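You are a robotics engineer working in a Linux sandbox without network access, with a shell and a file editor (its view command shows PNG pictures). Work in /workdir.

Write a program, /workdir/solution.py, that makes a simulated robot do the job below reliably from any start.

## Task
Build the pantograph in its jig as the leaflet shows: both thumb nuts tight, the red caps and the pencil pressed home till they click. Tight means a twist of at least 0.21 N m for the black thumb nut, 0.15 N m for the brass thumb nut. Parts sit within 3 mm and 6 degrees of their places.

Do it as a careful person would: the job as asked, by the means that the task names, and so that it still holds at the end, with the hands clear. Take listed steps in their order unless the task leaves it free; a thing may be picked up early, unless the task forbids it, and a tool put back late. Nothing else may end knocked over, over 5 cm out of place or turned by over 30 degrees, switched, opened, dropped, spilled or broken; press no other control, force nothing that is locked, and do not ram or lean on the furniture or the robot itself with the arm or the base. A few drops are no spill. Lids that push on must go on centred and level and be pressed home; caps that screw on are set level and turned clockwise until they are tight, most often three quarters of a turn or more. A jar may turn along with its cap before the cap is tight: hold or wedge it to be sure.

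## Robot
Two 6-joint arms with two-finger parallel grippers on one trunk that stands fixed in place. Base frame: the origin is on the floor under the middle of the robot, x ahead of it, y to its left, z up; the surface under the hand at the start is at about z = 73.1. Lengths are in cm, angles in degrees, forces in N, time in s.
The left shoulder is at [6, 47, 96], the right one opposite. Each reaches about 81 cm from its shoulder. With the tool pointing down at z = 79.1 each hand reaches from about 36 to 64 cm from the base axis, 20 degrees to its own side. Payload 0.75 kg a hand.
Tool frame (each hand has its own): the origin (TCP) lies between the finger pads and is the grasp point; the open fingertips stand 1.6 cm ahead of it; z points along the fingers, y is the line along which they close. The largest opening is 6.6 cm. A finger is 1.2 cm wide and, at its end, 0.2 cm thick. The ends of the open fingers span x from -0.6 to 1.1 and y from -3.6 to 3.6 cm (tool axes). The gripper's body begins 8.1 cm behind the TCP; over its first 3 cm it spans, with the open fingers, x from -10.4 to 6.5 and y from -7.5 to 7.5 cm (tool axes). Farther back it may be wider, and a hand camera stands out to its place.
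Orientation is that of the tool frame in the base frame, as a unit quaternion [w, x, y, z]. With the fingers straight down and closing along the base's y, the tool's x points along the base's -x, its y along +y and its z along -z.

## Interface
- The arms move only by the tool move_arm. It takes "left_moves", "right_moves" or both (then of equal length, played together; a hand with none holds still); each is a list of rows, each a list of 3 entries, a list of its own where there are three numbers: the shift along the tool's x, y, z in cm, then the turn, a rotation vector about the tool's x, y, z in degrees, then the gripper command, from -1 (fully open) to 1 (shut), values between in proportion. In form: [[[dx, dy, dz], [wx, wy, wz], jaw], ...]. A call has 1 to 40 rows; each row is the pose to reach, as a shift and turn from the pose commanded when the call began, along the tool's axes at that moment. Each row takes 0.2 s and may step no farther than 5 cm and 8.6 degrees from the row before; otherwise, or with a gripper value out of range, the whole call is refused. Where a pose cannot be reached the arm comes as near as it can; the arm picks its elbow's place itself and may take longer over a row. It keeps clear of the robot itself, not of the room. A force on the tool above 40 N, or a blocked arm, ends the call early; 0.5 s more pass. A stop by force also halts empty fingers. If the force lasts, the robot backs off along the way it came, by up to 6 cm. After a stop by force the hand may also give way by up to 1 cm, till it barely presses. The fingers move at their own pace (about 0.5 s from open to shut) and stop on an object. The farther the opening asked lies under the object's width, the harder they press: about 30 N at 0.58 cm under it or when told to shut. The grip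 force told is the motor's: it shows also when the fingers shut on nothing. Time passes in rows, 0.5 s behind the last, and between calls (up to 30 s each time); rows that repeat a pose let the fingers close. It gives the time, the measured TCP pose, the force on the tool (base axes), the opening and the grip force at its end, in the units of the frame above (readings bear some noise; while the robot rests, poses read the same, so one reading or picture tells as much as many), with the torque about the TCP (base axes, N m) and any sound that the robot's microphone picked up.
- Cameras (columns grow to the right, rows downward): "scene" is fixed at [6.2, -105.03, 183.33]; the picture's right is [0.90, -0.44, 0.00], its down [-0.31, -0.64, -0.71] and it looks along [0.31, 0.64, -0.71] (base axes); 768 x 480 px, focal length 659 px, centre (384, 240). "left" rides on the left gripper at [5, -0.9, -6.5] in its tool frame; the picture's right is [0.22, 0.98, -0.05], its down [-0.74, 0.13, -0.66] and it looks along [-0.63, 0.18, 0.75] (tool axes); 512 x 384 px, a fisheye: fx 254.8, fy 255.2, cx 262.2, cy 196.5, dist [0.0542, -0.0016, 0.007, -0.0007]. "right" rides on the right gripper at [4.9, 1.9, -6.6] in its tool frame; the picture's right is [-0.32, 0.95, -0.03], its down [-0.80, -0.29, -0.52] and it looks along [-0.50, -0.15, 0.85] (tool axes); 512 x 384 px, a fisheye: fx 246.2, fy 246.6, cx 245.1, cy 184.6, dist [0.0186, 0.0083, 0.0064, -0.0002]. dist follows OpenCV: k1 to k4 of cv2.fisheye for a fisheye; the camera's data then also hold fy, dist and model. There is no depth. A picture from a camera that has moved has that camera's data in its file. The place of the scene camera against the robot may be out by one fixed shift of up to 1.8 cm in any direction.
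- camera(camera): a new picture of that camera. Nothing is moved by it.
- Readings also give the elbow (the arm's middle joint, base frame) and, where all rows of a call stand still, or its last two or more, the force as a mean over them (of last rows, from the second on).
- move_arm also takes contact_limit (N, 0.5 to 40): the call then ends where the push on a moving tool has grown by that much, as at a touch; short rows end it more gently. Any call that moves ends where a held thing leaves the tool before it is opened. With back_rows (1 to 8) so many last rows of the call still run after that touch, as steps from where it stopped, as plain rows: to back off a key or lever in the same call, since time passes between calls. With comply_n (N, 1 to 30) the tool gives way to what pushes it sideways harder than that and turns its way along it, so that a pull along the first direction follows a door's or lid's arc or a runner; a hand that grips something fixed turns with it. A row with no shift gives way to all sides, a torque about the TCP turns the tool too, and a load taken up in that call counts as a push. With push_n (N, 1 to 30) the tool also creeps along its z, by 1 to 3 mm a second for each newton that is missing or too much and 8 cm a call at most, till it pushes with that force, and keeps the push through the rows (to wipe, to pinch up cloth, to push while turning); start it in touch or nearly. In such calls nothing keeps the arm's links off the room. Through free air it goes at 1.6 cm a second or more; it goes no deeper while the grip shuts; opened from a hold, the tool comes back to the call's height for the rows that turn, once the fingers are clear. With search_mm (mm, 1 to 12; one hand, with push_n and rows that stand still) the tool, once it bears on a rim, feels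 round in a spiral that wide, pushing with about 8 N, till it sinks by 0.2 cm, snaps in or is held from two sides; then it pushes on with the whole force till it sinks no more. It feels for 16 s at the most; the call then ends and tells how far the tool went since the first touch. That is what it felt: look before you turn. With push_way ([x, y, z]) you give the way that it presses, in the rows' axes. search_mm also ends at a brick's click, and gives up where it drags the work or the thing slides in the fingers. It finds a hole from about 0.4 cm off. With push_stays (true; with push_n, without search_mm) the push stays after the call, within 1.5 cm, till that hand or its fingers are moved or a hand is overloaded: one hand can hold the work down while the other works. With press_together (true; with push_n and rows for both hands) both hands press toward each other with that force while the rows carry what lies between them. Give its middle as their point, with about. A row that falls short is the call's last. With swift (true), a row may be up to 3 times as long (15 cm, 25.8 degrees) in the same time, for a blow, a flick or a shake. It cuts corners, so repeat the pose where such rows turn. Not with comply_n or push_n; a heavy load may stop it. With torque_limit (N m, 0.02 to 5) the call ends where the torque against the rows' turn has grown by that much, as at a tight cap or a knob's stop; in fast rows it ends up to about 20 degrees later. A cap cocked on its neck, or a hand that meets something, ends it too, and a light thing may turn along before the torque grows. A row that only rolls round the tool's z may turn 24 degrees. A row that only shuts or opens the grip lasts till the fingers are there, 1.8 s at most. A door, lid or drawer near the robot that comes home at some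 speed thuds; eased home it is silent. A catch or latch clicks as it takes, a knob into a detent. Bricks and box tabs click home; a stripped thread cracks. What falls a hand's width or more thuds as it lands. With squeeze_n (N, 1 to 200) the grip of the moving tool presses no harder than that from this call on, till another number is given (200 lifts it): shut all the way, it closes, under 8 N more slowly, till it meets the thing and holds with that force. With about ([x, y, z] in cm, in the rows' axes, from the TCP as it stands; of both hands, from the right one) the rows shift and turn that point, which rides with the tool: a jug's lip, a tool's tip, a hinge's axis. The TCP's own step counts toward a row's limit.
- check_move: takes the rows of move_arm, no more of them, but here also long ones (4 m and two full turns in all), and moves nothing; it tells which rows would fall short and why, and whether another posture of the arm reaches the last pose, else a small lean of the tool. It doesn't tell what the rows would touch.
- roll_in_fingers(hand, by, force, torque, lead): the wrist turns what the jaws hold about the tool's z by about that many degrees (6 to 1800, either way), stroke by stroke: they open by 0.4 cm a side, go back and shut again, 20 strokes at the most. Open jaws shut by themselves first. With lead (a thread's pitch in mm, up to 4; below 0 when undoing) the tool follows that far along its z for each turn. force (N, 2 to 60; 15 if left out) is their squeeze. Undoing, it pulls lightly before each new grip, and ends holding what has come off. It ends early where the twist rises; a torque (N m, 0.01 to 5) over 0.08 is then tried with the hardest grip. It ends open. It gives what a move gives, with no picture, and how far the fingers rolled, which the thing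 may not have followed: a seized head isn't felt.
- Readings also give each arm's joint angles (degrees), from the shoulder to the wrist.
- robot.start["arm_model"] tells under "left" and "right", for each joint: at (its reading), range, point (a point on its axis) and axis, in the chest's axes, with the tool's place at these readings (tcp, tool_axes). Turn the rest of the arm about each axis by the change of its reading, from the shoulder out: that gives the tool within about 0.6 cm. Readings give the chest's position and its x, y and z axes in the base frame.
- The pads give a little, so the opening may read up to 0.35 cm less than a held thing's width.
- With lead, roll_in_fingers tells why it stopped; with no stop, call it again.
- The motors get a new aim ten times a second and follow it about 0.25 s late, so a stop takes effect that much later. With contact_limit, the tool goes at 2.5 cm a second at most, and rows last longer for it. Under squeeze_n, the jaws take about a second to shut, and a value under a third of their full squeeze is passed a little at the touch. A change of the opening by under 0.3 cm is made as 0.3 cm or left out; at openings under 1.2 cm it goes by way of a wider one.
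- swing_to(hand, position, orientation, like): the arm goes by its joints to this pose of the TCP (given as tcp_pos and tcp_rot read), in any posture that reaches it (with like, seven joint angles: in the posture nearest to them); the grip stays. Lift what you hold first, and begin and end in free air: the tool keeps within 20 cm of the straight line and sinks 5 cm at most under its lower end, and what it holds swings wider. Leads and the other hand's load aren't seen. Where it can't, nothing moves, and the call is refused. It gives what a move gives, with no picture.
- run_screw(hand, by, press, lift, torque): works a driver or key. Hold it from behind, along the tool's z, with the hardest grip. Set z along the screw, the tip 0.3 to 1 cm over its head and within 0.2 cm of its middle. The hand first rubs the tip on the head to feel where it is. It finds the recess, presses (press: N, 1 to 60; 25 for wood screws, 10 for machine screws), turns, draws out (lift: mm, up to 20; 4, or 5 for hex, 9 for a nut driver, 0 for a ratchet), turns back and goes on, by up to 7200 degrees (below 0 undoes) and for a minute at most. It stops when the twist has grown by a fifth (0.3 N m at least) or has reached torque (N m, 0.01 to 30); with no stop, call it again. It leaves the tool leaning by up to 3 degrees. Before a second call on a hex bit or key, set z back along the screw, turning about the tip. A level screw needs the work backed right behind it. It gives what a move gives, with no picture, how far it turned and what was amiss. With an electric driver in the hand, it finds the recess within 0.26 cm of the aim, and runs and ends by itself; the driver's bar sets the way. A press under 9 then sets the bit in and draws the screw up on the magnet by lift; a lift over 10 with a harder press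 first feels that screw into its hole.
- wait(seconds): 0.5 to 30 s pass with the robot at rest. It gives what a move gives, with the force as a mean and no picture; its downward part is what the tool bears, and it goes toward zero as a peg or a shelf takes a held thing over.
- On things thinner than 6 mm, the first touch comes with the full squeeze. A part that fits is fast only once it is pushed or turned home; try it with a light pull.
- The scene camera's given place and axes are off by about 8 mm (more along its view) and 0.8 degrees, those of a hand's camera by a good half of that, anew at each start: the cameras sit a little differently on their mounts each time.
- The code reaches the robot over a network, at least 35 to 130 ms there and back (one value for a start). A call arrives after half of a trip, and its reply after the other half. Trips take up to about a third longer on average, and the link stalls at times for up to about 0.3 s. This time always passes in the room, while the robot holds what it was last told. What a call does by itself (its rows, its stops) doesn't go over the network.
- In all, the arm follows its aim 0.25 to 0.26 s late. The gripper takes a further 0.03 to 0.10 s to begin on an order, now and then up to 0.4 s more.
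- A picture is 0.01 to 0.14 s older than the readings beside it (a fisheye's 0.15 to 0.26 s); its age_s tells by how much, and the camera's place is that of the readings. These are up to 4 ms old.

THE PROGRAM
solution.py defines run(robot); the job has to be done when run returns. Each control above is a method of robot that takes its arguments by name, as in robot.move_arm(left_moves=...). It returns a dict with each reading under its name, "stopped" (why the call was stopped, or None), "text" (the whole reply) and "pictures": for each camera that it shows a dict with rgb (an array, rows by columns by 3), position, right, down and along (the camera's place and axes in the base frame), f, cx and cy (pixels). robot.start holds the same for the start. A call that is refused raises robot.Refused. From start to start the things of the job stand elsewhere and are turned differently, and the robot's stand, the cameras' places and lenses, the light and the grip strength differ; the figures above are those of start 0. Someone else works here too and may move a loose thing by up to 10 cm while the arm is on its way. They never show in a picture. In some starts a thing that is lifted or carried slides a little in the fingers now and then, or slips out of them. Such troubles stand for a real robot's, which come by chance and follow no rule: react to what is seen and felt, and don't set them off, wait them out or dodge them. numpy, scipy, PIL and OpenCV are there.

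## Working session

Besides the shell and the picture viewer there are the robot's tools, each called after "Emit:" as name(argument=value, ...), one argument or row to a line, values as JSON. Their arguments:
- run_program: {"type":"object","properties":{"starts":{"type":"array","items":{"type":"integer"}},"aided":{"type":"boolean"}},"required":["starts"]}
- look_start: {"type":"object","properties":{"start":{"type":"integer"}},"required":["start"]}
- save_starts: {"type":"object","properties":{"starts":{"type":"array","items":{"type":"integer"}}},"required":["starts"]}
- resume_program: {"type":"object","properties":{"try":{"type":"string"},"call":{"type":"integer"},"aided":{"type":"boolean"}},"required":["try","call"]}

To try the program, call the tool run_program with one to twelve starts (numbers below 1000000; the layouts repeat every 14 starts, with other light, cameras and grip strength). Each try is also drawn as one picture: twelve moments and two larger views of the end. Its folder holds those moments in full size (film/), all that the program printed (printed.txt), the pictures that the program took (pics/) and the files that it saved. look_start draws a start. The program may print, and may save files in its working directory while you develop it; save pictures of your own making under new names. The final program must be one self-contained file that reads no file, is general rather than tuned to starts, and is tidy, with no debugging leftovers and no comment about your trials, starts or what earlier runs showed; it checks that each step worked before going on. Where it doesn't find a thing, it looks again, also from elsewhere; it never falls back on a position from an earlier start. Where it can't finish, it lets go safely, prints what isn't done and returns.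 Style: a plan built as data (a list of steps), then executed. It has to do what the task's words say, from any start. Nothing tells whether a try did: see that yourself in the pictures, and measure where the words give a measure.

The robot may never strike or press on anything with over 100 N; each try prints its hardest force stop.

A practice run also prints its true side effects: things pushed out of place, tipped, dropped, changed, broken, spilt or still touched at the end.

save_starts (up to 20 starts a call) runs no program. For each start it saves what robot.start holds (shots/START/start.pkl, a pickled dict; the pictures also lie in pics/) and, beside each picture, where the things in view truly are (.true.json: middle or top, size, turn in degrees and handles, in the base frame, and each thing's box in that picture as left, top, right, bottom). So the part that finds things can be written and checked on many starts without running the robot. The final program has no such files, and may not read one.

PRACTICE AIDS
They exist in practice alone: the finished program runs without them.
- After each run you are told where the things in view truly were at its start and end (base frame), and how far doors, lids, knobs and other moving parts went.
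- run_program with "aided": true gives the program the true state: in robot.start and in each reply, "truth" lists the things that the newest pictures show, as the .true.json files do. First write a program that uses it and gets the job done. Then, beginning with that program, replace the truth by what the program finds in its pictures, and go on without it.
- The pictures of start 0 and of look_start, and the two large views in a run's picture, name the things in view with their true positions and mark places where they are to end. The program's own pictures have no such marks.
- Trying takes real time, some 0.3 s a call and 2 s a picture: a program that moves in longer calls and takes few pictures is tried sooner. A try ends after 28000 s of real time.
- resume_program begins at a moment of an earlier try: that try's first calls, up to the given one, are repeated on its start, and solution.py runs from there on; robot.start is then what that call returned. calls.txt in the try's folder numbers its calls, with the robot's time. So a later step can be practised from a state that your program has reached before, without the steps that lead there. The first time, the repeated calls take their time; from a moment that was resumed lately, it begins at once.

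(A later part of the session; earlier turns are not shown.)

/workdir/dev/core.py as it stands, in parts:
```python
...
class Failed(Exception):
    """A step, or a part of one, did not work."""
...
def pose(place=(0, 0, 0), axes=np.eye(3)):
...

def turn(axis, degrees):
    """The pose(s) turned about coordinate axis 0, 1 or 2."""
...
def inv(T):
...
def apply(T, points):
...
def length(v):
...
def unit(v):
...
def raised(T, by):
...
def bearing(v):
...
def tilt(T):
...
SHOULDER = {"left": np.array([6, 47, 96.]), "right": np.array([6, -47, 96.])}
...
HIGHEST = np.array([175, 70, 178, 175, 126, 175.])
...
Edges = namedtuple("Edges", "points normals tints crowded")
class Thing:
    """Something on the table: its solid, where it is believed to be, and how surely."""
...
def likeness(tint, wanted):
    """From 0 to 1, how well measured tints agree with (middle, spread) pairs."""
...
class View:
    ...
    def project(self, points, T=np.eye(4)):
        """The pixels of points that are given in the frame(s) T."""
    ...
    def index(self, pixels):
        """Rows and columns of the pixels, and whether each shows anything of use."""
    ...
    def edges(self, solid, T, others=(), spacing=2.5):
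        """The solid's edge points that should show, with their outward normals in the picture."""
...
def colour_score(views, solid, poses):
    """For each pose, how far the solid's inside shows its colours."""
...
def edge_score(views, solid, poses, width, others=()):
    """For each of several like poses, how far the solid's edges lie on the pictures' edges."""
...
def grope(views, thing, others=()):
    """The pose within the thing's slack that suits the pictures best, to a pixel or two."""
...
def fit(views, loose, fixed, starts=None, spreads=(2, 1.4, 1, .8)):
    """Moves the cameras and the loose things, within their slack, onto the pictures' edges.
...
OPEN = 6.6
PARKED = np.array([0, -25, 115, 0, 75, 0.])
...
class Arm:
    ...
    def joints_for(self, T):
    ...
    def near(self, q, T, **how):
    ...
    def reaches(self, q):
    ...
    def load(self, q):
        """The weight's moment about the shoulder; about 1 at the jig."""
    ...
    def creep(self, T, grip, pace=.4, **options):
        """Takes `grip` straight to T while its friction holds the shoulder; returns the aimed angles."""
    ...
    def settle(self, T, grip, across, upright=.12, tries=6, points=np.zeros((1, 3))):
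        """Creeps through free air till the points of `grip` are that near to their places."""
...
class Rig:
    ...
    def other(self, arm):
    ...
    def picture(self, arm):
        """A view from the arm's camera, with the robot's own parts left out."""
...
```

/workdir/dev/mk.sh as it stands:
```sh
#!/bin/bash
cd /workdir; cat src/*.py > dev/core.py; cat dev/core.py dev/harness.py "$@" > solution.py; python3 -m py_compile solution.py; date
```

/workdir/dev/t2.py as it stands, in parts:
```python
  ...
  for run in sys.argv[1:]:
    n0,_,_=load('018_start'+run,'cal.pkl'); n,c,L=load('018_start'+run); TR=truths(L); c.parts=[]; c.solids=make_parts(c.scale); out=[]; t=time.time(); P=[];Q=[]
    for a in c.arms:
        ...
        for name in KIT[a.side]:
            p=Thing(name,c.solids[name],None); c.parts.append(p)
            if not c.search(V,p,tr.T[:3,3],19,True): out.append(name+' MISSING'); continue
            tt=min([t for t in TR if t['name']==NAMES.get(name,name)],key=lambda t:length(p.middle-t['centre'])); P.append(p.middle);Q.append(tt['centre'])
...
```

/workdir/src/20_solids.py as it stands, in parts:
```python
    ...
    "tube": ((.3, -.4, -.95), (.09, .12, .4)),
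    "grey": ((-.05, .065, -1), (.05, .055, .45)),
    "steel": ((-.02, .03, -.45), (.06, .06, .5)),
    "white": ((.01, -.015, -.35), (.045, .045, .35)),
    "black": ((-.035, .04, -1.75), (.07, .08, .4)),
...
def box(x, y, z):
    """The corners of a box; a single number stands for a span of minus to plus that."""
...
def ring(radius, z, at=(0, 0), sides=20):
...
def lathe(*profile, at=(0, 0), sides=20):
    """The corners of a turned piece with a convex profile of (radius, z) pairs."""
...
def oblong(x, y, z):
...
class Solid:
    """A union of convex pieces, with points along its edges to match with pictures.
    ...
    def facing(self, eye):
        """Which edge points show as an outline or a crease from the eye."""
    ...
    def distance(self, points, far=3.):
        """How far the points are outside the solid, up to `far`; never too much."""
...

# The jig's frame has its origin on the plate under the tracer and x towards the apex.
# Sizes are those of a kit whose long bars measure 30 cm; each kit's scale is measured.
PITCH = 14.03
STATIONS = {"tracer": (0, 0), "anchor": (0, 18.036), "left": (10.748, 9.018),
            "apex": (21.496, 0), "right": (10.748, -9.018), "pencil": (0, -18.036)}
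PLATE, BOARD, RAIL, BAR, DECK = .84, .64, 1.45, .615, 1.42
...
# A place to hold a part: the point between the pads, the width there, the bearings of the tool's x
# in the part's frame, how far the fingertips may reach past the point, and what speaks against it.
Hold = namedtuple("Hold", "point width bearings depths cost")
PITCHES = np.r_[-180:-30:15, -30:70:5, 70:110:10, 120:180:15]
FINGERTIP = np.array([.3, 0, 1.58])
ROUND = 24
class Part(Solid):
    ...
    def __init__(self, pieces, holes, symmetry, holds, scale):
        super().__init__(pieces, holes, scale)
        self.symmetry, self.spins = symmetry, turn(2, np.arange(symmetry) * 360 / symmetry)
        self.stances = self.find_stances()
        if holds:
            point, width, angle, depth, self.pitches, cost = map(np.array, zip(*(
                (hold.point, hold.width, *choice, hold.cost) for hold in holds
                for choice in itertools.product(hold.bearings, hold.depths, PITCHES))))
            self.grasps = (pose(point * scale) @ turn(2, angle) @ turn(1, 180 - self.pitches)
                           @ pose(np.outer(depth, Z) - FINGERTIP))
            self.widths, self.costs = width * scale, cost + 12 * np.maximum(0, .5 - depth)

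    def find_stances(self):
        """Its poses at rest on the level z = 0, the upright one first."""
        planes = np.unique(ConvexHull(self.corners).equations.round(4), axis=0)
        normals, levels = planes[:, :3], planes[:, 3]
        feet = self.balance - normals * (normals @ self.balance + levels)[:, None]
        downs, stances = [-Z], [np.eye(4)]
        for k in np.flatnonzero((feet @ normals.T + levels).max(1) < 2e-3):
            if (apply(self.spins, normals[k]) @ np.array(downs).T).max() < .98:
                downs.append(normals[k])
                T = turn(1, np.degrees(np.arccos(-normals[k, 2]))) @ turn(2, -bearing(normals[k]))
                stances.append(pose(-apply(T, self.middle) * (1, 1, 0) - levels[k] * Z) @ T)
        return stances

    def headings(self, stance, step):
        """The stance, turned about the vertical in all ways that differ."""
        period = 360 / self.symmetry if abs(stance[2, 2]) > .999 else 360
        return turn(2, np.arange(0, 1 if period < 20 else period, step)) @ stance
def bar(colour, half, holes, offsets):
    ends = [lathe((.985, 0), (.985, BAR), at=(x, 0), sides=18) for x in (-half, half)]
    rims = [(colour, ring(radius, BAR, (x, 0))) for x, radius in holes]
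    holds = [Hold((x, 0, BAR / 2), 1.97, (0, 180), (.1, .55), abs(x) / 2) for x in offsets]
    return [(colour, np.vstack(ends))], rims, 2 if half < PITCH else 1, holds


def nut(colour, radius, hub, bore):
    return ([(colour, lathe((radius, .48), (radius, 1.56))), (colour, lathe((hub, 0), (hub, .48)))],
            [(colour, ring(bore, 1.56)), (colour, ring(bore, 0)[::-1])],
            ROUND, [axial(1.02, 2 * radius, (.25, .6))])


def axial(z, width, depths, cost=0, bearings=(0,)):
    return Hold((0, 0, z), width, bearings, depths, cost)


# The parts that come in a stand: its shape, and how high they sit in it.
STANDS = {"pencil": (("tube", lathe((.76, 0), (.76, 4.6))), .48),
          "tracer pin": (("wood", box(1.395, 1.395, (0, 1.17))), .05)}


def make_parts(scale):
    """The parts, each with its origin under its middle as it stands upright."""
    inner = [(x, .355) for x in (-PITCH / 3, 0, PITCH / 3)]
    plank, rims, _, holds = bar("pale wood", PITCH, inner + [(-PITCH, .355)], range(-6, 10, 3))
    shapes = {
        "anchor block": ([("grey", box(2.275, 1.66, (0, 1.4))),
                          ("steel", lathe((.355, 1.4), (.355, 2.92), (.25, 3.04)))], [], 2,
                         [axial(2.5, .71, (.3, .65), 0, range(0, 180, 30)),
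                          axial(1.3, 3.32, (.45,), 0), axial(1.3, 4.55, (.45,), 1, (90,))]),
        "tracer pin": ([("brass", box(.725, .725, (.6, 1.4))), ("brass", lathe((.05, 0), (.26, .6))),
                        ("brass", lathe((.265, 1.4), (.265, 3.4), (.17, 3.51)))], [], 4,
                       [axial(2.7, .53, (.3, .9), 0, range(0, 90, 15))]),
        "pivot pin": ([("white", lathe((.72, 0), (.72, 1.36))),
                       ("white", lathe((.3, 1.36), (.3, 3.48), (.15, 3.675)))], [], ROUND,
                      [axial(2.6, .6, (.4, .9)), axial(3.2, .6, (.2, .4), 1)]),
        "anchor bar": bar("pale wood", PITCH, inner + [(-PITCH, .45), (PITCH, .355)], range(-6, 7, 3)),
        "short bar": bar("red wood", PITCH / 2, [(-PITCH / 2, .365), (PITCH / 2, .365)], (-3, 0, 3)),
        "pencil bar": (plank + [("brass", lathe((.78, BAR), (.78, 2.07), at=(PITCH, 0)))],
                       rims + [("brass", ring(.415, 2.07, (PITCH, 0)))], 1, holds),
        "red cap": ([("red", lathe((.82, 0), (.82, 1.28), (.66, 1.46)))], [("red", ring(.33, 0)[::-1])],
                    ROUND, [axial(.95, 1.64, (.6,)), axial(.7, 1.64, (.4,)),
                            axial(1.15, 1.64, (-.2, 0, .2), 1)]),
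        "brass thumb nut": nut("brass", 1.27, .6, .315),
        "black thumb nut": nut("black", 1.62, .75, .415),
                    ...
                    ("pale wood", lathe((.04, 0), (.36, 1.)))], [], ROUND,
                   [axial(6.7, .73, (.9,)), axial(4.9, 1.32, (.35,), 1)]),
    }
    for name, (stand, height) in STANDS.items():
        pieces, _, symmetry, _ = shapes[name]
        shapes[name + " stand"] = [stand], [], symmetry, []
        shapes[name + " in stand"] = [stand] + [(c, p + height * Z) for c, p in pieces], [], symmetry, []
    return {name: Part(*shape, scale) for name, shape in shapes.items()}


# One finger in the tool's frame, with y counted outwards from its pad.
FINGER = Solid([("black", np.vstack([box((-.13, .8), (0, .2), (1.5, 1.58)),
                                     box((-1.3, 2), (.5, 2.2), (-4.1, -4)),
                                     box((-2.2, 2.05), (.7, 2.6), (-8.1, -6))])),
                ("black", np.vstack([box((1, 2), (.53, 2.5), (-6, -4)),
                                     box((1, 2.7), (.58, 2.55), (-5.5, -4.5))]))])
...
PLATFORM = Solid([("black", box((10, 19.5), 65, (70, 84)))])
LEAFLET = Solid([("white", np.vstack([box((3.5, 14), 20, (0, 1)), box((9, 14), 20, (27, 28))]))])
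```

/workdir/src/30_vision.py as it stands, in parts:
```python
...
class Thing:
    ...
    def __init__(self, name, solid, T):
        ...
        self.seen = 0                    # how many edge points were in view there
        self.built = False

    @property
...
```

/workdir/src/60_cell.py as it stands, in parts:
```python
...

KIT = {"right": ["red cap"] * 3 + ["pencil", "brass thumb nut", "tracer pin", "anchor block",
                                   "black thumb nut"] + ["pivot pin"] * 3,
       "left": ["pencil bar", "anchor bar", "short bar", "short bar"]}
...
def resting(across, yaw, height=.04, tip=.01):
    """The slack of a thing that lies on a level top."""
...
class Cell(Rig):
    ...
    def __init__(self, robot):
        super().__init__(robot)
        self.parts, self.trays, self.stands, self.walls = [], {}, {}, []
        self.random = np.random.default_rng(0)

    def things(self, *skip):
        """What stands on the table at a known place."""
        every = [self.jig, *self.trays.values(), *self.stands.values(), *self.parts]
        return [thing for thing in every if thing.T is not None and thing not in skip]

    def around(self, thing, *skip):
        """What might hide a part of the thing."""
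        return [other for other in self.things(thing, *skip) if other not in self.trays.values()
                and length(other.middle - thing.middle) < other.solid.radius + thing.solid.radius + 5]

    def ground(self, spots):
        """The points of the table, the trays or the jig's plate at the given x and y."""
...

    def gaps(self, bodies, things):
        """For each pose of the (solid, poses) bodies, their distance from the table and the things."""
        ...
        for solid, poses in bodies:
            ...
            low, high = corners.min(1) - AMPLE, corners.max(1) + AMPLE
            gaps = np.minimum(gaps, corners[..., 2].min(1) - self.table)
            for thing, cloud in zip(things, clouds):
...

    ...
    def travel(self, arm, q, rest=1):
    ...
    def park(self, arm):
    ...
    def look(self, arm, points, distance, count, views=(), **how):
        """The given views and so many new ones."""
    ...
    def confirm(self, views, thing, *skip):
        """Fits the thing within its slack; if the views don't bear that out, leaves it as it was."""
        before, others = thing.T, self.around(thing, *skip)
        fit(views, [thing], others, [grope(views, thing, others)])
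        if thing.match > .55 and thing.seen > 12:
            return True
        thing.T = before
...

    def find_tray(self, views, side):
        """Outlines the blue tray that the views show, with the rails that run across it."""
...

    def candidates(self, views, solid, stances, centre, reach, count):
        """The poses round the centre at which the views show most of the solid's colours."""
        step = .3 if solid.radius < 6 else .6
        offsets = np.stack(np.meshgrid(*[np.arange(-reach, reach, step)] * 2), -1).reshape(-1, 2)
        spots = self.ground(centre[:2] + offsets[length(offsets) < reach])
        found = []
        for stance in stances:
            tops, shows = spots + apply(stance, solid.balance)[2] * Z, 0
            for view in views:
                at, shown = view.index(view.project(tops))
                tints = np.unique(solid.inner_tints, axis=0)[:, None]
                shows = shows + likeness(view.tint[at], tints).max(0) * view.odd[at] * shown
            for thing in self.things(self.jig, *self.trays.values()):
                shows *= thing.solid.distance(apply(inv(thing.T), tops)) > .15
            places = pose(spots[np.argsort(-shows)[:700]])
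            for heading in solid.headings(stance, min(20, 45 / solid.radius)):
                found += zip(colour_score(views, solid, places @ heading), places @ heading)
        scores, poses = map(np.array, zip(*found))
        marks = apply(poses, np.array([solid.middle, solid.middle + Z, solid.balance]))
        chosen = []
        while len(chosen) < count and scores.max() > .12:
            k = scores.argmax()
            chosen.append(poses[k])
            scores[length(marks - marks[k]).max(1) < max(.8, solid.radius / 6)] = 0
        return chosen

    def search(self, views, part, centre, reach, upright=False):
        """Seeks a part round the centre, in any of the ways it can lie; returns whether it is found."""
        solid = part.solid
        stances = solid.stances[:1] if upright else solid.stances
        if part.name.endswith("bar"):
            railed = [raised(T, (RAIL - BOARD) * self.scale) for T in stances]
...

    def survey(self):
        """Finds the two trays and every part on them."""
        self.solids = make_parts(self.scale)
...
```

View /workdir/tmp/a.png

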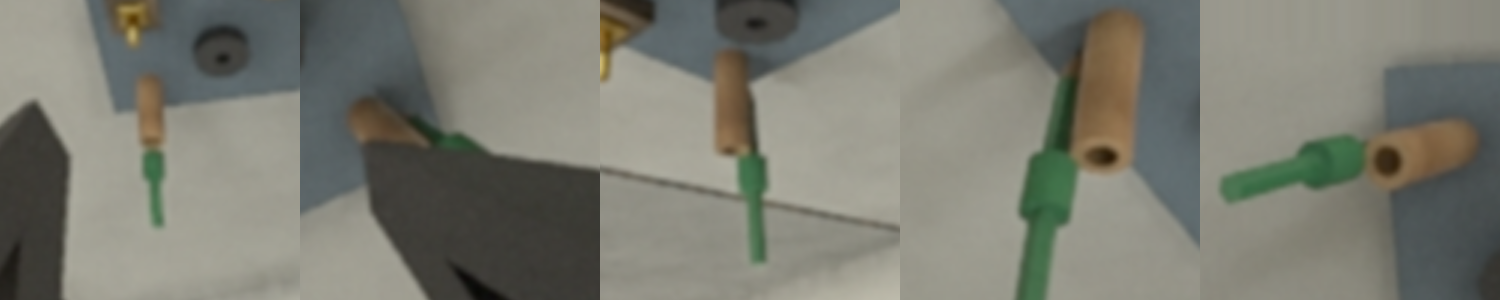

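```bash
cd /workdir && cat > dev/ed.py <<'E'
"""Tiny editing helpers."""
import re
def sub(f,a,b,n=1):
    p='/workdir/'+f; s=open(p).read(); assert a in s,(f,a[:60]); assert n!=1 or s.count(a)==1,('many',f,a[:60]); open(p,'w').write(s.replace(a,b))
def put(f,text):
    """Replace the def/class of the same name and indentation."""
    text=text.strip('\n'); m=re.match(r'( *)(def|class) (\w+)',text); p='/workdir/'+f; s=open(p).read()
    a=re.search(r'^%s%s %s\b'%m.groups(),s,re.M); assert a,(f,m.group(3))
    b=re.search(r'\n+(?= {0,%d}[^ \n])|\n*\Z'%len(m.group(1)),s[a.start():])
    open(p,'w').write(s[:a.start()]+text+s[a.start()+b.start():])
E
cd dev; python3 - <<'E'
from ed import *
f='src/20_solids.py'
put(f,'''
    def find_stances(self):
        """Its poses at rest on the level z = 0, the upright one first."""
        downs, stances = [-Z], [np.eye(4)]
        planes = np.unique(ConvexHull(self.corners).equations.round(4), axis=0)
        for down, level in zip(planes[:, :3], planes[:, 3]):
            height = -(down @ self.balance + level)
            face = self.corners[self.corners @ down + level > -.005]
            stands = (planes @ np.append(self.balance + height * down, 1)).max() < .002
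            known = (apply(self.spins, down) @ np.array(downs).T).max() > .98
            if stands and not known and length(np.ptp(face, axis=0)) > .6 * height:
                T = turn(1, np.degrees(np.arccos(-down[2]))) @ turn(2, -bearing(down))
                stances.append(pose(-apply(T, self.middle) * (1, 1, 0) - level * Z) @ T)
                downs.append(down)
        return stances
''')
sub(f,'''    for name, (stand, height) in STANDS.items():
        pieces, _, symmetry, _ = shapes[name]
        shapes[name + " stand"] = [stand], [], symmetry, []
        shapes[name + " in stand"] = [stand] + [(c, p + height * Z) for c, p in pieces], [], symmetry, []
''','')
sub(f,'''axial(4.9, 1.32, (.35,), 1)]),
''','''axial(4.9, 1.32, (.35,), 1)]),
        "pencil stand": ([("tube", lathe((.76, 0), (.76, 4.6)))], [("tube", ring(.42, 4.6))], ROUND, []),
        "tracer stand": ([("wood", box(1.395, 1.395, (0, 1.17)))], [("wood", oblong(.78, .78, 1.17))], 4, []),
''')
sub(f,'''# The parts that come in a stand: its shape, and how high they sit in it.
STANDS = {"pencil": (("tube", lathe((.76, 0), (.76, 4.6))), .48),
          "tracer pin": (("wood", box(1.395, 1.395, (0, 1.17))), .05)}
''','''# The parts that stand upright only in their stands, and how high they sit in them.
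POINTED = {"pencil": .48, "tracer pin": .05}
''')
sub(f,'''"grey": ((-.05, .065, -1), (.05, .055, .45))''','''"grey": ((-.06, .075, -.85), (.05, .055, .45))''')
sub(f,'''"white": ((.01, -.015, -.35), (.045, .045, .35))''','''"white": ((0, 0, -.25), (.045, .045, .45))''')
sub(f,"[:32]","[:20]")
sub(f,'''LEAFLET = Solid([("white", np.vstack([box((3.5, 14), 20, (0, 1)), box((9, 14), 20, (27, 28))]))])
''','')
f='src/60_cell.py'
put(f,'''
    def candidates(self, views, solid, stances, centre, reach, count):
        """The poses round the centre at which the views show most of the solid's colours and edges."""
        step = .3 if solid.radius < 6 else .6
        offsets = np.stack(np.meshgrid(*[np.arange(-reach, reach, step)] * 2), -1).reshape(-1, 2)
        spots = self.ground(centre[:2] + offsets[length(offsets) < reach])
        tints, found = np.unique(solid.inner_tints, axis=0)[:, None], []
        for stance in stances:
            cores, shows = spots + apply(stance, solid.balance)[2] * Z, 0
            for view in views:
                at, shown = view.index(view.project(cores))
                shows = shows + likeness(view.tint[at], tints).max(0) * view.odd[at] * shown
            for part in set(self.things()) & set(self.parts):
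                shows *= part.solid.distance(apply(inv(part.T), cores)) > .15
            likely = np.argsort(-shows)[:min(2000, 60 + (shows > .3 * shows.max()).sum())]
            for heading in solid.headings(stance, min(20, 45 / solid.radius)):
                poses = pose(spots[likely]) @ heading
                found.append((colour_score(views, solid, poses), poses))
        enough = .6 * max(scores.max() for scores, _ in found)
        for scores, poses in found:
            tiles = np.where(scores > enough, np.floor(poses[:, :2, 3] / 6) @ (1, 100), np.nan)
            for tile in np.unique(tiles[scores > enough]):
                scores[tiles == tile] += 2.5 * edge_score(views, solid, poses[tiles == tile], 1)
        scores, poses = map(np.concatenate, zip(*found))
        marks, chosen = apply(poses, np.array([solid.middle, solid.middle + Z])), []
        for _ in range(count):
            k = scores.argmax()
            chosen.append(poses[k])
            scores[length(marks - marks[k]).max(1) < max(.8, solid.radius / 6)] = 0
        return chosen
''')
put(f,'''
    def search(self, views, thing, centre, reach, upright=False):
        """Seeks a thing round the centre, in any of the ways it can lie; returns whether it is found."""
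        solid, thing.T = thing.solid, None
        stances = [pose(POINTED.get(thing.name, 0) * self.scale * Z)] + solid.stances[1:] * (not upright)
        if thing.name.endswith("bar"):
            stances = [raised(T, (RAIL - BOARD) * self.scale) for T in stances] + stances * (not upright)
        best, most = None, 0
        for T in self.candidates(views, solid, stances, centre, reach, 2 + 2 * len(stances)):
            for spin in (0, 180) if solid.symmetry == 1 else (0,):
                trial = Thing(thing.name, solid, T @ turn(2, spin))
                trial.slack = resting(.25, .5 / solid.radius, .08, .04 if thing.name == "pencil" else .01)
                trial.slack[:2, :2] = turn(2, bearing(T[:3, 0]))[:2, :2] * (.25 + solid.high[0] / 20, .25)
                if self.confirm(views, trial):
                    worth = trial.match + .3 * colour_score(views, solid, trial.T)
                    if worth > most:
                        best, most = trial, worth
            if most > .95:
                break
        if best:
            thing.T, thing.match = best.T, best.match
        return bool(best)
''')
sub(f,'''        before, others = thing.T, self.around(thing, *skip)
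''','''        before, others = thing.T, self.around(thing, *skip)
        for view in views:
            view.T = view.reckoned
''')
sub(f,'''KIT = {"right": ["red cap"] * 3 + ["pencil", "brass thumb nut", "tracer pin", "anchor block",
                                   "black thumb nut"] + ["pivot pin"] * 3,''','''KIT = {"right": ["red cap"] * 3 + ["pencil stand", "pencil", "brass thumb nut", "tracer stand", "tracer pin",
                                   "black thumb nut", "anchor block"] + ["pivot pin"] * 3,''')
sub(f,"self.parts, self.trays, self.stands, self.walls = [], {}, {}, []","self.parts, self.stands, self.walls, self.trays = [], [], [], {}")
sub(f,"*self.stands.values()","*self.stands")
put(f,'''
    def fence(self):
        """Walls off the robot's platform, and the leaflet's room behind the jig up to the trays."""
        apex = apply(self.jig.T, np.append(STATIONS["apex"], -PLATE) * self.scale)
        wings = []
        for side, sign in (("left", 1), ("right", -1)):
            width = 22
            if side in self.trays:
                tray = apply(self.trays[side].T, self.trays[side].solid.cloud) - apex
                width = (sign * tray[tray[:, 0] > 6, 1]).min(initial=38) - 1
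            wings.append(np.array([(x, y, z) for y in (0, sign * width) for z in (0, 29)
                                   for x in (3.4 - abs(y) / 9 + z / 4, 26)]))
        self.walls = [Thing("platform", PLATFORM, np.eye(4)),
                      Thing("leaflet", Solid([("white", wing) for wing in wings]), pose(apex))]

    def survey(self):
        """Finds the two trays and everything on them."""
        solids = make_parts(self.scale)
        self.fence()
        for arm in self.arms:
            sought = [Thing(name, solids[name], None) for name in KIT[arm.side]]
            for thing in sought:
                (self.stands if thing.name.endswith("stand") else self.parts).append(thing)
            for k, (x, y) in enumerate(((54, 38), (42, 46), (62, 32))):
                centre = np.array([x, y * np.sign(SHOULDER[arm.side][1]), self.table])
                self.travel(arm, self.facing(arm, centre, 40, 0, 15, 0), rest=2)
                views = [self.picture(arm)]
                for count in (2, 2, 0):
                    if self.find_tray(views, arm.side):
                        self.fence()
                        centre = self.trays[arm.side].T[:3, 3]
                        views = self.look(arm, centre[None] + 2 * Z, 24, count, views, floor=13)
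                if arm.side in self.trays and all([self.search(views, thing, centre, 19 + 4 * k, k == 0)
                                                   for thing in sought if thing.T is None]):
                    break
            self.park(arm)
'''.replace('def fence','def survey',1))
sub(f,'''def survey(self):
        """Walls''','''def fence(self):
        """Walls''')
sub('dev/t2.py',"c.parts.append(p)\n","(c.stands if 'stand' in name else c.parts).append(p)\n")
sub('dev/t2.py',"c.parts=[];","c.parts=[]; c.stands=[];")
sub('dev/t2.py',"            tt=min(","            if 'stand' in name: out.append('s%.2f'%p.match); continue\n            tt=min(")
sub('dev/t2.py',"    lf=[t","    #lf=[t")
E
./mk.sh; export OMP_NUM_THREADS=1 OPENBLAS_NUM_THREADS=1; python3 t2.py 2 3 4 5 > ../tmp/o1 & python3 t2.py 7 8 10 12; wait; cat ../tmp/o1
```

```text
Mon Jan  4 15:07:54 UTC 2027
7 [5: 31.8 15.2 4] 0.85 0.81 0.84 0.83 [5: 22.5 18.2 1] 0.79 0.80 0.71 pencil stand MISSING pencil MISSING 0.81 s0.65 tracer pin MISSING 0.79 0.71 0.64 0.64 0.64 err [0.07 0.08 0.07] t 12
8 [5: 31.3 19.3 4] 0.84 0.82 0.79 0.82 [5: 21.0 16.1 1] 0.77 0.73 0.76 pencil stand MISSING pencil MISSING 0.82 s0.65 0.57 0.81 0.72 0.71 0.72 0.69 err [0.06 0.1  0.08] t 10
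10 [5: 31.5 16.5 4] 0.79 0.84 0.72 0.75 [5: 23.4 18.0 1] 0.76 0.74 0.75 s0.58 0.70 0.83 s0.67 0.61 0.82 0.72 0.72 0.72 0.70 err [0.07 0.08 0.05] t 11
12 [5: 31.9 17.0 4] 0.86 0.80 0.81 0.76 [5: 23.2 17.9 1] 0.77 0.72 0.77 s0.76 0.68 0.84 s0.69 0.58 0.81 0.74 0.70 0.68 0.72 err [0.04 0.07 0.1 ] t 11
2 [5: 31.4 18.4 4] 0.84 0.84 0.76 0.77 [5: 21.4 16.5 1] 0.75 0.79 0.75 pencil stand MISSING pencil MISSING 0.78 s0.61 0.61 0.78 0.68 0.67 0.68 0.64 err [0.05 0.06 0.05] t 11
3 [5: 31.4 17.7 4] 0.82 0.83 anchor bar YAW -179 0.79 0.75 [5: 21.4 18.0 1] 0.73 0.73 0.76 pencil stand MISSING pencil MISSING 0.82 s0.67 0.57 0.83 0.70 0.73 0.70 0.60 err [0.04 0.06 0.05] t 10
4 [5: 29.6 18.4 4] 0.85 0.83 0.76 0.71 [5: 22.3 19.1 1] 0.75 0.75 0.71 pencil stand MISSING 0.55 0.83 s0.70 0.62 tracer pin YAW -3 0.85 0.67 0.72 0.72 0.68 err [0.15 0.15 0.09] t 11
5 [5: 32.2 19.0 4] 0.82 0.84 0.71 0.69 [5: 21.9 16.9 1] 0.76 0.76 0.71 pencil stand MISSING pencil MISSING 0.79 s0.71 0.61 0.78 0.70 0.68 0.67 0.61 err [0.05 0.06 0.05] t 12
```

```bash
cd /workdir/dev; python3 - <<'E'
from ed import *
f='src/20_solids.py'
sub(f,'[("tube", ring(.42, 4.6))]','[]')
sub(f,'[("wood", oblong(.78, .78, 1.17))]','[]')
f='src/60_cell.py'
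put(f,'''
    def confirm(self, views, thing, least=.55):
        """Fits the thing within its slack; if the views don't bear that out, leaves it as it was."""
        before, others = thing.T, self.around(thing)
        for view in views:
            view.T = view.reckoned
        fit(views, [thing], others, [grope(views, thing, others)])
        if thing.match > least and thing.seen > 12:
            return True
        thing.T = before
        return False
''')
put(f,'''
    def search(self, views, thing, centre, reach, upright=False):
        """Seeks a thing round the centre, in any of the ways it can lie; returns whether it is found."""
        solid, thing.T = thing.solid, None
        stances = [pose(POINTED.get(thing.name, 0) * self.scale * Z)] + solid.stances[1:] * (not upright)
        if thing.name.endswith("bar"):
            stances = [raised(T, (RAIL - BOARD) * self.scale) for T in stances] + stances * (not upright)
        best, most = None, .6 if thing in self.stands or thing.name in POINTED else .72
        for T in self.candidates(views, solid, stances, centre, reach, 2 + 2 * len(stances)):
            for spin in (0, 180) if thing.name == "pencil bar" else (0,):
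                trial = Thing(thing.name, solid, T @ turn(2, spin))
                trial.slack = resting(.25, .5 / solid.radius, .08, .04 if thing.name == "pencil" else .01)
                trial.slack[:2, :2] = turn(2, bearing(T[:3, 0]))[:2, :2] * (.25 + solid.high[0] / 20, .25)
                if self.confirm(views, trial, .35):
                    worth = trial.match + .3 * colour_score(views, solid, trial.T)
                    if worth > most:
                        best, most = trial, worth
            if most > .95:
                break
        if best:
            thing.T, thing.match = best.T, best.match
            if thing.name == "anchor bar" and self.bore(views, thing, 1) > self.bore(views, thing, -1):
                thing.T = thing.T @ turn(2, 180)
        return bool(best)

    def bore(self, views, bar, end):
        """The radius that the views show for the hole at one end of a long bar."""
        radii, weights = [.4 * self.scale], [.1]
        for view in views:
            edges = view.edges(bar.solid, bar.T, spacing=1)
            radius = length(edges.points[:, :2] - (end * PITCH * self.scale, 0))
            rim = Edges(*(column[radius < .6] for column in edges))
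            if len(rim.points):
                offset, weight = view.offsets(view.project(rim.points, bar.T), rim, 1.5)
                pixel = length(apply(bar.T, rim.points) - view.T[:3, 3]) / view.focal[0]
                radii.extend(radius[radius < .6] - offset * pixel)
                weights.extend(weight * (.1 / pixel)**2)
        return np.average(radii, weights=weights)
''')
sub(f,'''    def around(self, thing, *skip):''','''    def around(self, thing):''')
sub(f,"self.things(thing, *skip) if","self.things(thing) if")
sub('dev/t2.py',"            tt=min(","            if name=='anchor bar': out.append('(%.2f %.2f)'%(c.bore(V,p,-1),c.bore(V,p,1)))\n            tt=min(")
E
./mk.sh; export OMP_NUM_THREADS=1 OPENBLAS_NUM_THREADS=1; python3 t2.py 2 3 4 5 > ../tmp/o1 & python3 t2.py 7 8 10 12; wait; cat ../tmp/o1
```

```text
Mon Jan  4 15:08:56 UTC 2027
7 [5: 31.8 15.2 4] 0.85 (0.43 0.33) 0.81 0.84 0.83 [5: 22.5 18.2 1] 0.79 0.80 0.71 s0.61 0.66 0.81 s0.67 0.55 tracer pin YAW -4 0.79 0.71 0.64 0.64 0.64 err [0.07 0.08 0.07] t 12
8 [5: 31.3 19.3 4] 0.84 (0.40 0.30) 0.82 0.79 0.82 [5: 21.0 16.1 1] 0.77 0.73 0.76 s0.60 0.65 0.82 s0.68 0.57 0.81 0.72 0.71 0.72 0.69 err [0.06 0.1  0.08] t 10
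10 [5: 31.5 16.5 4] 0.79 (0.45 0.35) 0.78 0.72 0.75 [5: 23.4 18.0 1] 0.76 0.74 0.75 s0.66 0.70 0.83 s0.69 0.62 0.82 0.72 0.72 0.72 0.70 err [0.07 0.08 0.06] t 11
12 [5: 31.9 17.0 4] 0.86 (0.47 0.34) 0.80 0.81 0.76 [5: 23.2 17.9 1] 0.77 0.72 0.77 s0.74 0.68 0.84 s0.73 0.58 0.81 0.74 0.70 0.68 0.72 err [0.04 0.07 0.1 ] t 12
2 [5: 31.4 18.4 4] 0.84 (0.40 0.30) 0.84 0.76 0.77 [5: 21.4 16.5 1] 0.75 0.79 0.75 s0.63 0.69 0.78 s0.67 0.61 0.78 0.68 0.67 0.68 0.64 err [0.05 0.05 0.05] t 10
3 [5: 31.4 17.7 4] 0.82 (0.42 0.32) 0.83 0.79 0.75 [5: 21.4 18.0 1] 0.73 0.73 0.76 s0.63 0.61 0.82 s0.73 0.57 0.83 0.70 0.73 0.70 0.60 err [0.07 0.06 0.05] t 9
4 [5: 29.6 18.4 4] 0.85 (0.39 0.31) 0.83 0.76 0.71 [5: 22.3 19.1 1] 0.75 0.75 0.71 s0.60 0.71 0.83 s0.74 0.61 tracer pin YAW -3 0.85 0.67 0.72 0.72 0.68 err [0.13 0.08 0.09] t 11
5 [5: 32.2 19.0 4] 0.82 (0.41 0.33) 0.84 0.71 0.69 [5: 21.9 16.9 1] 0.76 0.76 0.71 s0.61 0.69 0.79 s0.71 0.60 tracer pin YAW -3 0.78 0.70 0.68 0.67 0.61 err [0.05 0.06 0.07] t 12
```

```bash
cd /workdir/dev; python3 - <<'E'
from ed import *
f='src/20_solids.py'
s=open('/workdir/'+f).read()
i=s.index('# One finger'); hand=s[i:]; s=s[:i]; j=s.index("# The jig's frame"); open('/workdir/'+f,'w').write(s[:j]+hand+s[j:])
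sub(f,'''in the part's frame, how far the fingertips may reach past the point, and what speaks against it.
Hold = namedtuple("Hold", "point width bearings depths cost")''','''in the part's frame, and how far the fingertips may reach past the point, with the cost of each depth.
Hold = namedtuple("Hold", "point width bearings depths")''')
s=open('/workdir/'+f).read()
i=s.index('        if holds:'); j=s.index('    def find_stances')
s=s[:i]+'''        if holds:
            self.find_grasps(holds, scale)

    def find_grasps(self, holds, scale):
        """Tool poses in the part's frame at which the shut fingers touch it only where they should."""
        point, width, angle, depth, pitch, cost = map(np.array, zip(*(
            (hold.point, hold.width * scale, angle, depth, pitch, cost) for hold in holds
            for angle in hold.bearings for depth, cost in hold.depths.items() for pitch in PITCHES)))
        grasps = (pose(point * scale) @ turn(2, angle) @ turn(1, 180 - pitch)
                  @ pose(np.outer(depth * scale, Z) - FINGERTIP))
        finger = grasps @ pose(np.outer(width / 2 + .15, Y))
        fits = FINGER.distance(apply(inv(finger), self.cloud)).min(1) > .1
        fits &= self.distance(apply(finger, FINGER.corners)).min(1) > .1
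        self.grasps, self.widths, self.costs = grasps[fits], width[fits], cost[fits]

'''+s[j:]
for a,b in [("(0, 180), (.1, .55), abs(x) / 2) for x in offsets]","(0, 180), {depth: cost + abs(x) / 2})\n             for x in offsets for depth, cost in ((.55, 0), (.12, 1.5), (-.12, 3))]"),
 ("axial(1.02, 2 * radius, (.25, .6))","axial(1.02, 2 * radius, {.55: 0, .25: 1.5})"),
 ("def axial(z, width, depths, cost=0, bearings=(0,)):\n    return Hold((0, 0, z), width, bearings, depths, cost)","def axial(z, width, depths, bearings=(0,)):\n    return Hold((0, 0, z), width, bearings, depths)"),
 ("axial(2.5, .71, (.3, .65), 0, range(0, 180, 30))","axial(2.5, .71, {.65: 1, .3: 2}, range(0, 180, 30))"),
 ("axial(1.3, 3.32, (.45,), 0), axial(1.3, 4.55, (.45,), 1, (90,))","axial(1.3, 3.32, {.45: 0}), axial(1.3, 4.55, {.45: .5}, (90,))"),
 ("axial(2.7, .53, (.3, .9), 0, range(0, 90, 15))","axial(2.7, .53, {.9: 0, .4: 1.5}, range(0, 90, 15))"),
 ("axial(2.6, .6, (.4, .9)), axial(3.2, .6, (.2, .4), 1)","axial(2.6, .6, {.9: 0, .4: 1.5}), axial(3.2, .6, {.4: 2.5, .2: 5})"),
 ("axial(.95, 1.64, (.6,)), axial(.7, 1.64, (.4,))","axial(.95, 1.64, {.6: 0}), axial(.7, 1.64, {.4: 1})"),
 ("axial(1.15, 1.64, (-.2, 0, .2), 1)","axial(1.15, 1.64, {.2: 3, 0: 7, -.2: 12})"),
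 ("axial(6.7, .73, (.9,)), axial(4.9, 1.32, (.35,), 1)","axial(6.7, .73, {.9: 0}), axial(4.9, 1.32, {.35: 2})")]:
    assert a in s,a; s=s.replace(a,b)
open('/workdir/'+f,'w').write(s)
E
cat > ../src/70_planner.py <<'E'
# ------------------------------------------------------------ choosing grasps

SLOT = 1.3                               # how much wider than a part the fingers open round it
HOP = 7.                                 # the cost of setting a part down and taking it anew
Hop = namedtuple("Hop", "arm grasp width to")


def strain(arm, q, tools):
    """What speaks against postures: a stretched arm moves jerkily, a straight wrist unsteadily."""
    lean = 180 - tilt(tools)
    terms = [(55 - q[..., 2]) / 16, (q[..., 1] - 64) / 5, (15 - q[..., 4]) / 15, (abs(q[..., 3]) - 45) / 25,
             lean / 45, abs(q[..., 5]) / 120, (abs(q[..., 5]) - 150) / 10, abs(tools[..., 2, 1]) * 5]
    cost = sum(np.maximum(term, 0)**2 for term in terms)
    return np.where(arm.reaches(q) & (lean < 75) & (q[..., 4] > -12), cost, np.inf)


def spun(arm, solid, T):
    """The poses that the solid's symmetry makes the same as T; a round one's start square to the arm."""
    if solid.symmetry == ROUND:
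        way = (T[:3, 3] - SHOULDER[arm.side]) * (1, 1, 0) if abs(T[2, 2]) > .85 else Z
        T = T @ turn(2, bearing(T[:3, :3].T @ way))
    return T @ solid.spins


class Planner(Cell):
    """Finds the grasps, and the halts on the table between them, that take a part to its place."""

    def hindrance(self, arm, q, tools, widths, things):
        """The cost of postures in which the fingers stand open round a part."""
        cost = strain(arm, q, tools)
        for width in np.unique(widths):
            some = (cost < 25) & (widths == width)
            if some.any():
                bodies = arm.bodies(q[some], width + SLOT)
                fingers = self.gaps(bodies[:2] + arm.bodies(q[some], width)[:2], things)
                palm = self.gaps(bodies[2:3], things + self.walls)
                cost[some] += np.where((fingers > .1) & (palm > .3), .25 / np.maximum(fingers, .1)
                                       + 1.2 / np.maximum(palm, .3), np.inf)
        return np.where(cost < 25, cost, np.inf)

    def grasp_costs(self, arm, part, T, things):
        """For each grasp of the part at T, the cost and the tool pose of its best spin."""
        solid = part.solid
        tools = spun(arm, solid, T) @ solid.grasps[:, None]
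        cost = self.hindrance(arm, arm.joints_for(tools), tools, solid.widths[:, None], things)
        return cost.min(1) + solid.costs / 2, tools[np.arange(len(cost)), cost.argmin(1)]

    def halts(self, part):
        """Poses on the free table before the jig, which both arms reach, to set the part down in."""
        solid = part.solid
        spots = self.ground(np.array([(x, y) for y in (0, -5, 5, -10, 10) for x in (33, 30, 36)]))
        stances = solid.stances[part.name in POINTED:1 if tilt(part.T) < 20 else None]
        things, poses = self.things(part) + self.walls, []
        for stance in stances:
            for heading in solid.headings(stance, 30):
                gaps = self.gaps([(solid, pose(spots) @ heading)], things, floor=-np.inf)
                if gaps.max() > 1.5:
                    poses.append(pose(spots[gaps.argmax()]) @ heading)
        return poses

    def next_hop(self, part, goals):
        """The first hop of the best route to one of the goals, which are (pose, cost) pairs."""
        things, halts = self.things(part), self.halts(part)
        here, tools = zip(*(self.grasp_costs(arm, part, part.T, things) for arm in self.arms))
        costs = np.array([[self.grasp_costs(arm, part, T, near)[0] for arm in self.arms] for T, near in
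                          [(T, things) for T, _ in goals] + [(T, [self.jig]) for T in halts]])
        to_go = np.array([cost for _, cost in goals] + [np.inf] * len(halts))
        for _ in range(3):
            onward = (costs + to_go[:, None, None]).min(0)
            to_go[len(goals):] = HOP + (costs[len(goals):] + onward).min((1, 2))
        total = np.array(here) + costs + to_go[:, None, None]
        total += self.random.uniform(0, 1.5 * part.setbacks, total.shape[1:])
        if not np.isfinite(total.min()):
            raise Failed(f"no grasp takes the {part.name} to its place")
        to, side, k = np.unravel_index(total.argmin(), total.shape)
        return Hop(self.arms[side], inv(part.T) @ tools[side][k], part.solid.widths[k],
                   halts[to - len(goals)] if to >= len(goals) else None)

    def placing(self, arm, goals):
        """Of the poses that are as good as the goals, the one best reached with the part as it is held."""
        poses = np.array([spun(arm, arm.held.solid, T) for T, _ in goals])
        if arm.held.solid.symmetry == ROUND:
            poses = poses @ turn(2, 90 - bearing(arm.grip[1, :3]))
        tools = poses @ inv(arm.grip)
        q = arm.joints_for(tools)
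        cost = np.minimum(self.hindrance(arm, q, tools, np.array(arm.width), self.things(arm.held)),
                          strain(arm, q, tools) + 25)
        if not np.isfinite(cost.min()):
            tools = pose((SHOULDER[arm.side] - poses[0, 0, :3, 3]) * .02) @ tools
            cost = strain(arm, arm.joints_for(tools), tools)
        cost += np.array([[extra] for _, extra in goals])
        if not np.isfinite(cost.min()):
            raise Failed(f"the {arm.held.name} cannot reach its place as it is held")
        return poses[np.unravel_index(cost.argmin(), cost.shape)]


E
cat > ../src/80_handling.py <<'E'
# ---------------------------------------------------------------- handling


class Handler(Planner):
    """Takes parts up, carries them and lets them go."""

    def hover(self, arm, T, grip, height):
        """Brings `grip` that high over T, with the shoulder already as it should be at T."""
        tool = T @ inv(grip)
        inward = unit(SHOULDER[arm.side] - tool[:3, 3])
        starts = arm.joints_for(pose(np.outer([0, .5, 1, 2, 4], inward)) @ tool)
        starts = starts[np.isfinite(starts).all(1)]
        if not len(starts):
            raise Failed(f"the {arm.side} arm is too short")
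        q = starts[0]
        if abs(q[4]) < 10:
            q = q + q[3] * np.array([0, 0, 0, -1, 0, 1])
        q[1] = min(q[1], HIGHEST[1] + arm.offsets[1])
        q = arm.near(q, raised(T, height), grip=grip, locked=True)
        self.travel(arm, q, rest=2)

    def refind(self, part):
        """Looks for a part that is not where it was thought to be, ever more widely."""
        last = part.middle
        for reach, distance in ((12, 22), (20, 28), (32, 34)):
            arm = min(self.arms, key=lambda arm: length(last - SHOULDER[arm.side]))
            self.park(self.other(arm))
            views = self.look(arm, self.ground(last[None]), distance, 4, floor=12, skip=[part])
            if self.search(views, part, last, reach):
                return
        raise Failed(f"the {part.name} is nowhere to be seen")

    def pick(self, part, hop):
        arm = hop.arm
        arm.opening = min(hop.width + SLOT, OPEN)
        self.hover(arm, part.T @ hop.grasp, np.eye(4), 2.5)
        part.slack = resting(.1, .12 / part.solid.radius, .03, .004)
        if not self.confirm([self.picture(arm)], part, .45):
            self.refind(part)
            return False
        tip = pose(FINGERTIP)
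        target = part.T @ hop.grasp @ tip
        arm.creep(raised(target, .4), tip, pace=.6)
        arm.settle(target, tip, .09, .1, tries=4)
        arm.fingers(0)
        if not hop.width - .7 < arm.width < hop.width + .25 or arm.width < .1:
            arm.fingers(min(hop.width + SLOT, OPEN))
            self.refind(part)
            return False
        arm.held, arm.grip = part, inv(arm.tool) @ part.T
        arm.grip[1, 3] = 0
        arm.creep(raised(arm.tool @ arm.grip, 4.6 if part.name == "pencil" else 1.5), arm.grip)
        return True

    def in_hand(self, arm, views, loose=1.):
        """Finds how the held part sits in the fingers."""
        part, tool = arm.held, arm.tool
        lever = part.T[:3, 3] - apply(tool, FINGERTIP - .4 * Z)
        shifts = [np.r_[axis * size, 0, 0, 0] for axis, size in zip(tool[:3, :3].T, (.1 * loose, .05, .1 * loose))]
        swing = min(1, 4 / part.solid.radius)
        spins = [axis * size * swing for axis, size in zip(tool[:3, :3].T, (.03, .05 * loose, .03))]
        part.slack = np.array(shifts + [np.r_[np.cross(spin, lever), spin] for spin in spins]).T
        if self.confirm(views, part, .5):
            arm.grip = inv(tool) @ part.T
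            return True
        return False

    def let_go(self, arm):
        arm.held = None
        arm.fingers(min(arm.width + SLOT, OPEN))


E
python3 - <<'E'
from ed import *
f='src/60_cell.py'
sub(f,"def gaps(self, bodies, things):","def gaps(self, bodies, things, floor=0.):")
sub(f,"corners[..., 2].min(1) - self.table)","corners[..., 2].min(1) - self.table - floor)")
sub('src/30_vision.py',"        self.built = False\n","        self.built, self.setbacks = False, 0\n")
E
cat > ../src/90_plan.py <<'E'
# -------------------------------------------------------------------- the job

# The leaflet's steps: the part, the stations under its ends, its height over the plate, how much
# higher it first meets what it goes into or onto, and how it is made fast.
Step = namedtuple("Step", "part stations height entry fasten")
PLAN = [
    Step("anchor block", ["anchor"], 0, .62, None),
    Step("tracer pin", ["tracer"], 0, .6, None),
    Step("pivot pin", ["apex"], 0, .845, None),
    Step("pivot pin", ["left"], 0, .845, None),
    Step("pivot pin", ["right"], 0, .845, None),
    Step("anchor bar", ["anchor", "apex"], DECK, 2.26, None),
    Step("short bar", ["tracer", "right"], DECK, 2.26, None),
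    Step("short bar", ["tracer", "left"], DECK + BAR, 1.64, None),
    Step("pencil bar", ["apex", "pencil"], DECK + BAR, 1.64, None),
    Step("red cap", ["apex"], DECK + 2 * BAR, 1.03, "press"),
    Step("red cap", ["left"], DECK + 2 * BAR, 1.03, "press"),
    Step("red cap", ["right"], DECK + 2 * BAR, 1.03, "press"),
    Step("brass thumb nut", ["tracer"], DECK + 2 * BAR, .86, "screw"),
    Step("black thumb nut", ["anchor"], DECK + BAR, 1., "screw"),
    Step("pencil", ["pencil"], 0, 4.1, "press"),
]


class Builder(Handler):
    """Carries out the steps."""

    def place_of(self, step):
        ends = np.array([STATIONS[name] for name in step.stations])
        heading = bearing(ends[1] - ends[0]) if len(ends) > 1 else 90
        return self.jig.T @ pose(np.append(ends.mean(0), step.height) * self.scale) @ turn(2, heading)


E
./mk.sh; cat > t4.py <<'E'
from t2 import *
import os
def world(run):
    f='../tmp/world%s.pkl'%run
    n0,_,_=load('018_start'+run,'cal.pkl'); n,c,L=load('018_start'+run); c.__class__=Builder; c.parts=[]; c.stands=[]; S=make_parts(c.scale); c.fence()
    known=pickle.load(open(f,'rb')) if os.path.exists(f) else None; out=[]
    for a in c.arms:
        V=known or views(c,L[:n+1],n0,a.side)
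        for name in KIT[a.side]:
            p=Thing(name,S[name],None); (c.stands if 'stand' in name else c.parts).append(p)
            if known: p.T=known[len(out)]
            else: c.search(V,p,c.trays[a.side].T[:3,3],19,True)
            out.append(p.T)
    pickle.dump(out,open(f,'wb'))
    for a in c.arms: a.reading=PARKED.copy()
    return c
if __name__=='__main__':
  for run in sys.argv[1:]:
    c=world(run); print('==',run)
    for st in PLAN:
        G=c.place_of(st); p=min([p for p in c.parts if p.name==st.part and not p.built],key=lambda p:length(p.middle-G[:3,3])); t=time.time(); s=''
        try:
            for _ in range(3):
                h=c.next_hop(p,[(G,0)]); a=h.arm; T0=p.T@h.grasp; a.held=p; a.grip=inv(h.grasp)
                try: p.T=c.placing(a,[(G if h.to is None else h.to,0)])
                finally: a.held=None
                s+=' %s lean %d tip %s q %s ->%s'%(a.side[0],180-tilt(T0)+.5,apply(h.grasp,FINGERTIP)[::2].round(1),a.joints_for(T0)[[2,5]].round(),a.joints_for(p.T@h.grasp)[1:].round())
                if h.to is None: break
        except Failed as e: s+=str(e)
        p.T=G; p.built=True; print(st.part[:10],st.stations[-1],' '.join(s.split()),'t%.1f'%(time.time()-t))
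E
python3 t4.py 7 10
```

```text
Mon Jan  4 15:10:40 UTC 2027
== 7
anchor blo anchor r lean 40 tip [-0.4 2. ] q [74. 84.] ->[ 67. 41. 38. 47. -65.] t0.3
tracer pin tracer r lean 5 tip [0. 1.8] q [56. -9.] ->[51. 65. -4. 60. 45.] t0.1
pivot pin apex r lean 50 tip [0.2 2. ] q [ 90. 138.] ->[66. 49. -0. 15. -0.] t0.2
pivot pin left r lean 35 tip [0. 1.9] q [ 95. 120.] ->[63. 47. -0. 34. 0.] t0.2
pivot pin right r lean 10 tip [0.2 1.7] q [94. -0.] ->[55. 58. -0. 57. -0.] t0.2
anchor bar apex l lean 30 tip [-2.7 -0.2] q [82. -9.] ->[ 52. 70. 9. 28. 165.] t0.2
short bar right l lean 50 tip [-0.1 0.4] q [ 72. 160.] ->[ 69. 42. 41. 26. -52.] t0.3
short bar left l lean 1 tip [-0. 0.2] q [122. -40.] ->[54. 63. 0. 62. 30.] r lean 15 tip [-0. 0.4] q [ 81. -42.] ->[58. 52. -1. 56. 2.] t0.4
pencil bar pencil l lean 0 tip [-0. 0.2] q [114. -23.] ->[51. 69. 0. 59. -3.] r lean 5 tip [0. 0.4] q [ 67. 127.] ->[ 58. 49. 1. 68. -13.] t0.4
red cap apex r lean 45 tip [-0. 1.] q [ 75. -129.] ->[64. 46. -0. 24. -0.] t0.3
red cap left r lean 35 tip [0. 1.] q [ 90. -119.] ->[60. 50. -0. 34. 0.] t0.3
red cap right r lean 5 tip [0.1 0.4] q [82. 1.] ->[58. 49. -0. 68. -0.] t0.4
brass thum tracer r lean 5 tip [0. 0.5] q [63. 48.] ->[49. 66. -0. 60. 0.] t0.2
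black thum anchor r lean 45 tip [0.2 0.8] q [ 84. -13.] ->[56. 66. -0. 13. 0.] t0.2
pencil pencil r lean 30 tip [0.4 5.9] q [ 63. -26.] ->[ 21. 120. -0. 9. 0.] t0.1
== 10
anchor blo anchor r lean 45 tip [0.2 2.1] q [ 62. -48.] ->[ 67. 45. -38. 32. 54.] t0.2
tracer pin tracer r lean 20 tip [0.3 1.9] q [52. 8.] ->[ 49. 73. 18. 44. -50.] t0.1
pivot pin apex r lean 65 tip [0.1 3.2] q [ 96. 142.] ->[70. 49. 2. -4. -2.] t0.2
pivot pin left r lean 45 tip [0.2 2. ] q [ 68. 125.] ->[67. 46. -0. 22. 0.] t0.2
pivot pin right r lean 15 tip [0.2 1.8] q [87. 0.] ->[58. 54. -0. 54. 0.] t0.2
anchor bar apex l lean 25 tip [0.1 0.2] q [108. -64.] ->[62. 47. 4. 46. -8.] t0.2
short bar right l lean 1 tip [0. 0.2] q [ 77. -46.] ->[55. 63. -0. 62. 30.] r lean 5 tip [-0. 0.2] q [ 69. -32.] ->[64. 40. -5. 75. 76.] t0.4
short bar left l lean 0 tip [0. 0.2] q [ 88. -35.] ->[55. 63. -0. 62. 30.] r lean 20 tip [0. 0.4] q [ 85. -49.] ->[61. 48. -0. 52. 1.] t0.4
pencil bar pencil l lean 0 tip [0. 0.2] q [ 78. -29.] ->[ 41. 93. -0. 46. -114.] r lean 15 tip [0. 0.4] q [45. 6.] ->[ 57. 54. 4. 55. -16.] t0.5
red cap apex r lean 55 tip [-0. 1.2] q [ 62. -121.] ->[70. 41. -1. 14. 1.] t0.2
red cap left r lean 40 tip [0. 1.] q [ 66. -112.] ->[66. 42. -0. 33. 0.] t0.3
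red cap right r lean 10 tip [0.1 0.4] q [59. 18.] ->[61. 43. -0. 66. 0.] t0.3
brass thum tracer r lean 15 tip [0.1 0.5] q [51. 0.] ->[ 48. 71. 5. 47. -20.] t0.2
black thum anchor r lean 40 tip [0.2 0.9] q [52. 0.] ->[64. 48. -0. 29. 0.] t0.2
pencil pencil r lean 35 tip [0.5 6.1] q [41. 0.] ->[ 24. 118. -5. 3. 5.] t0.1
```

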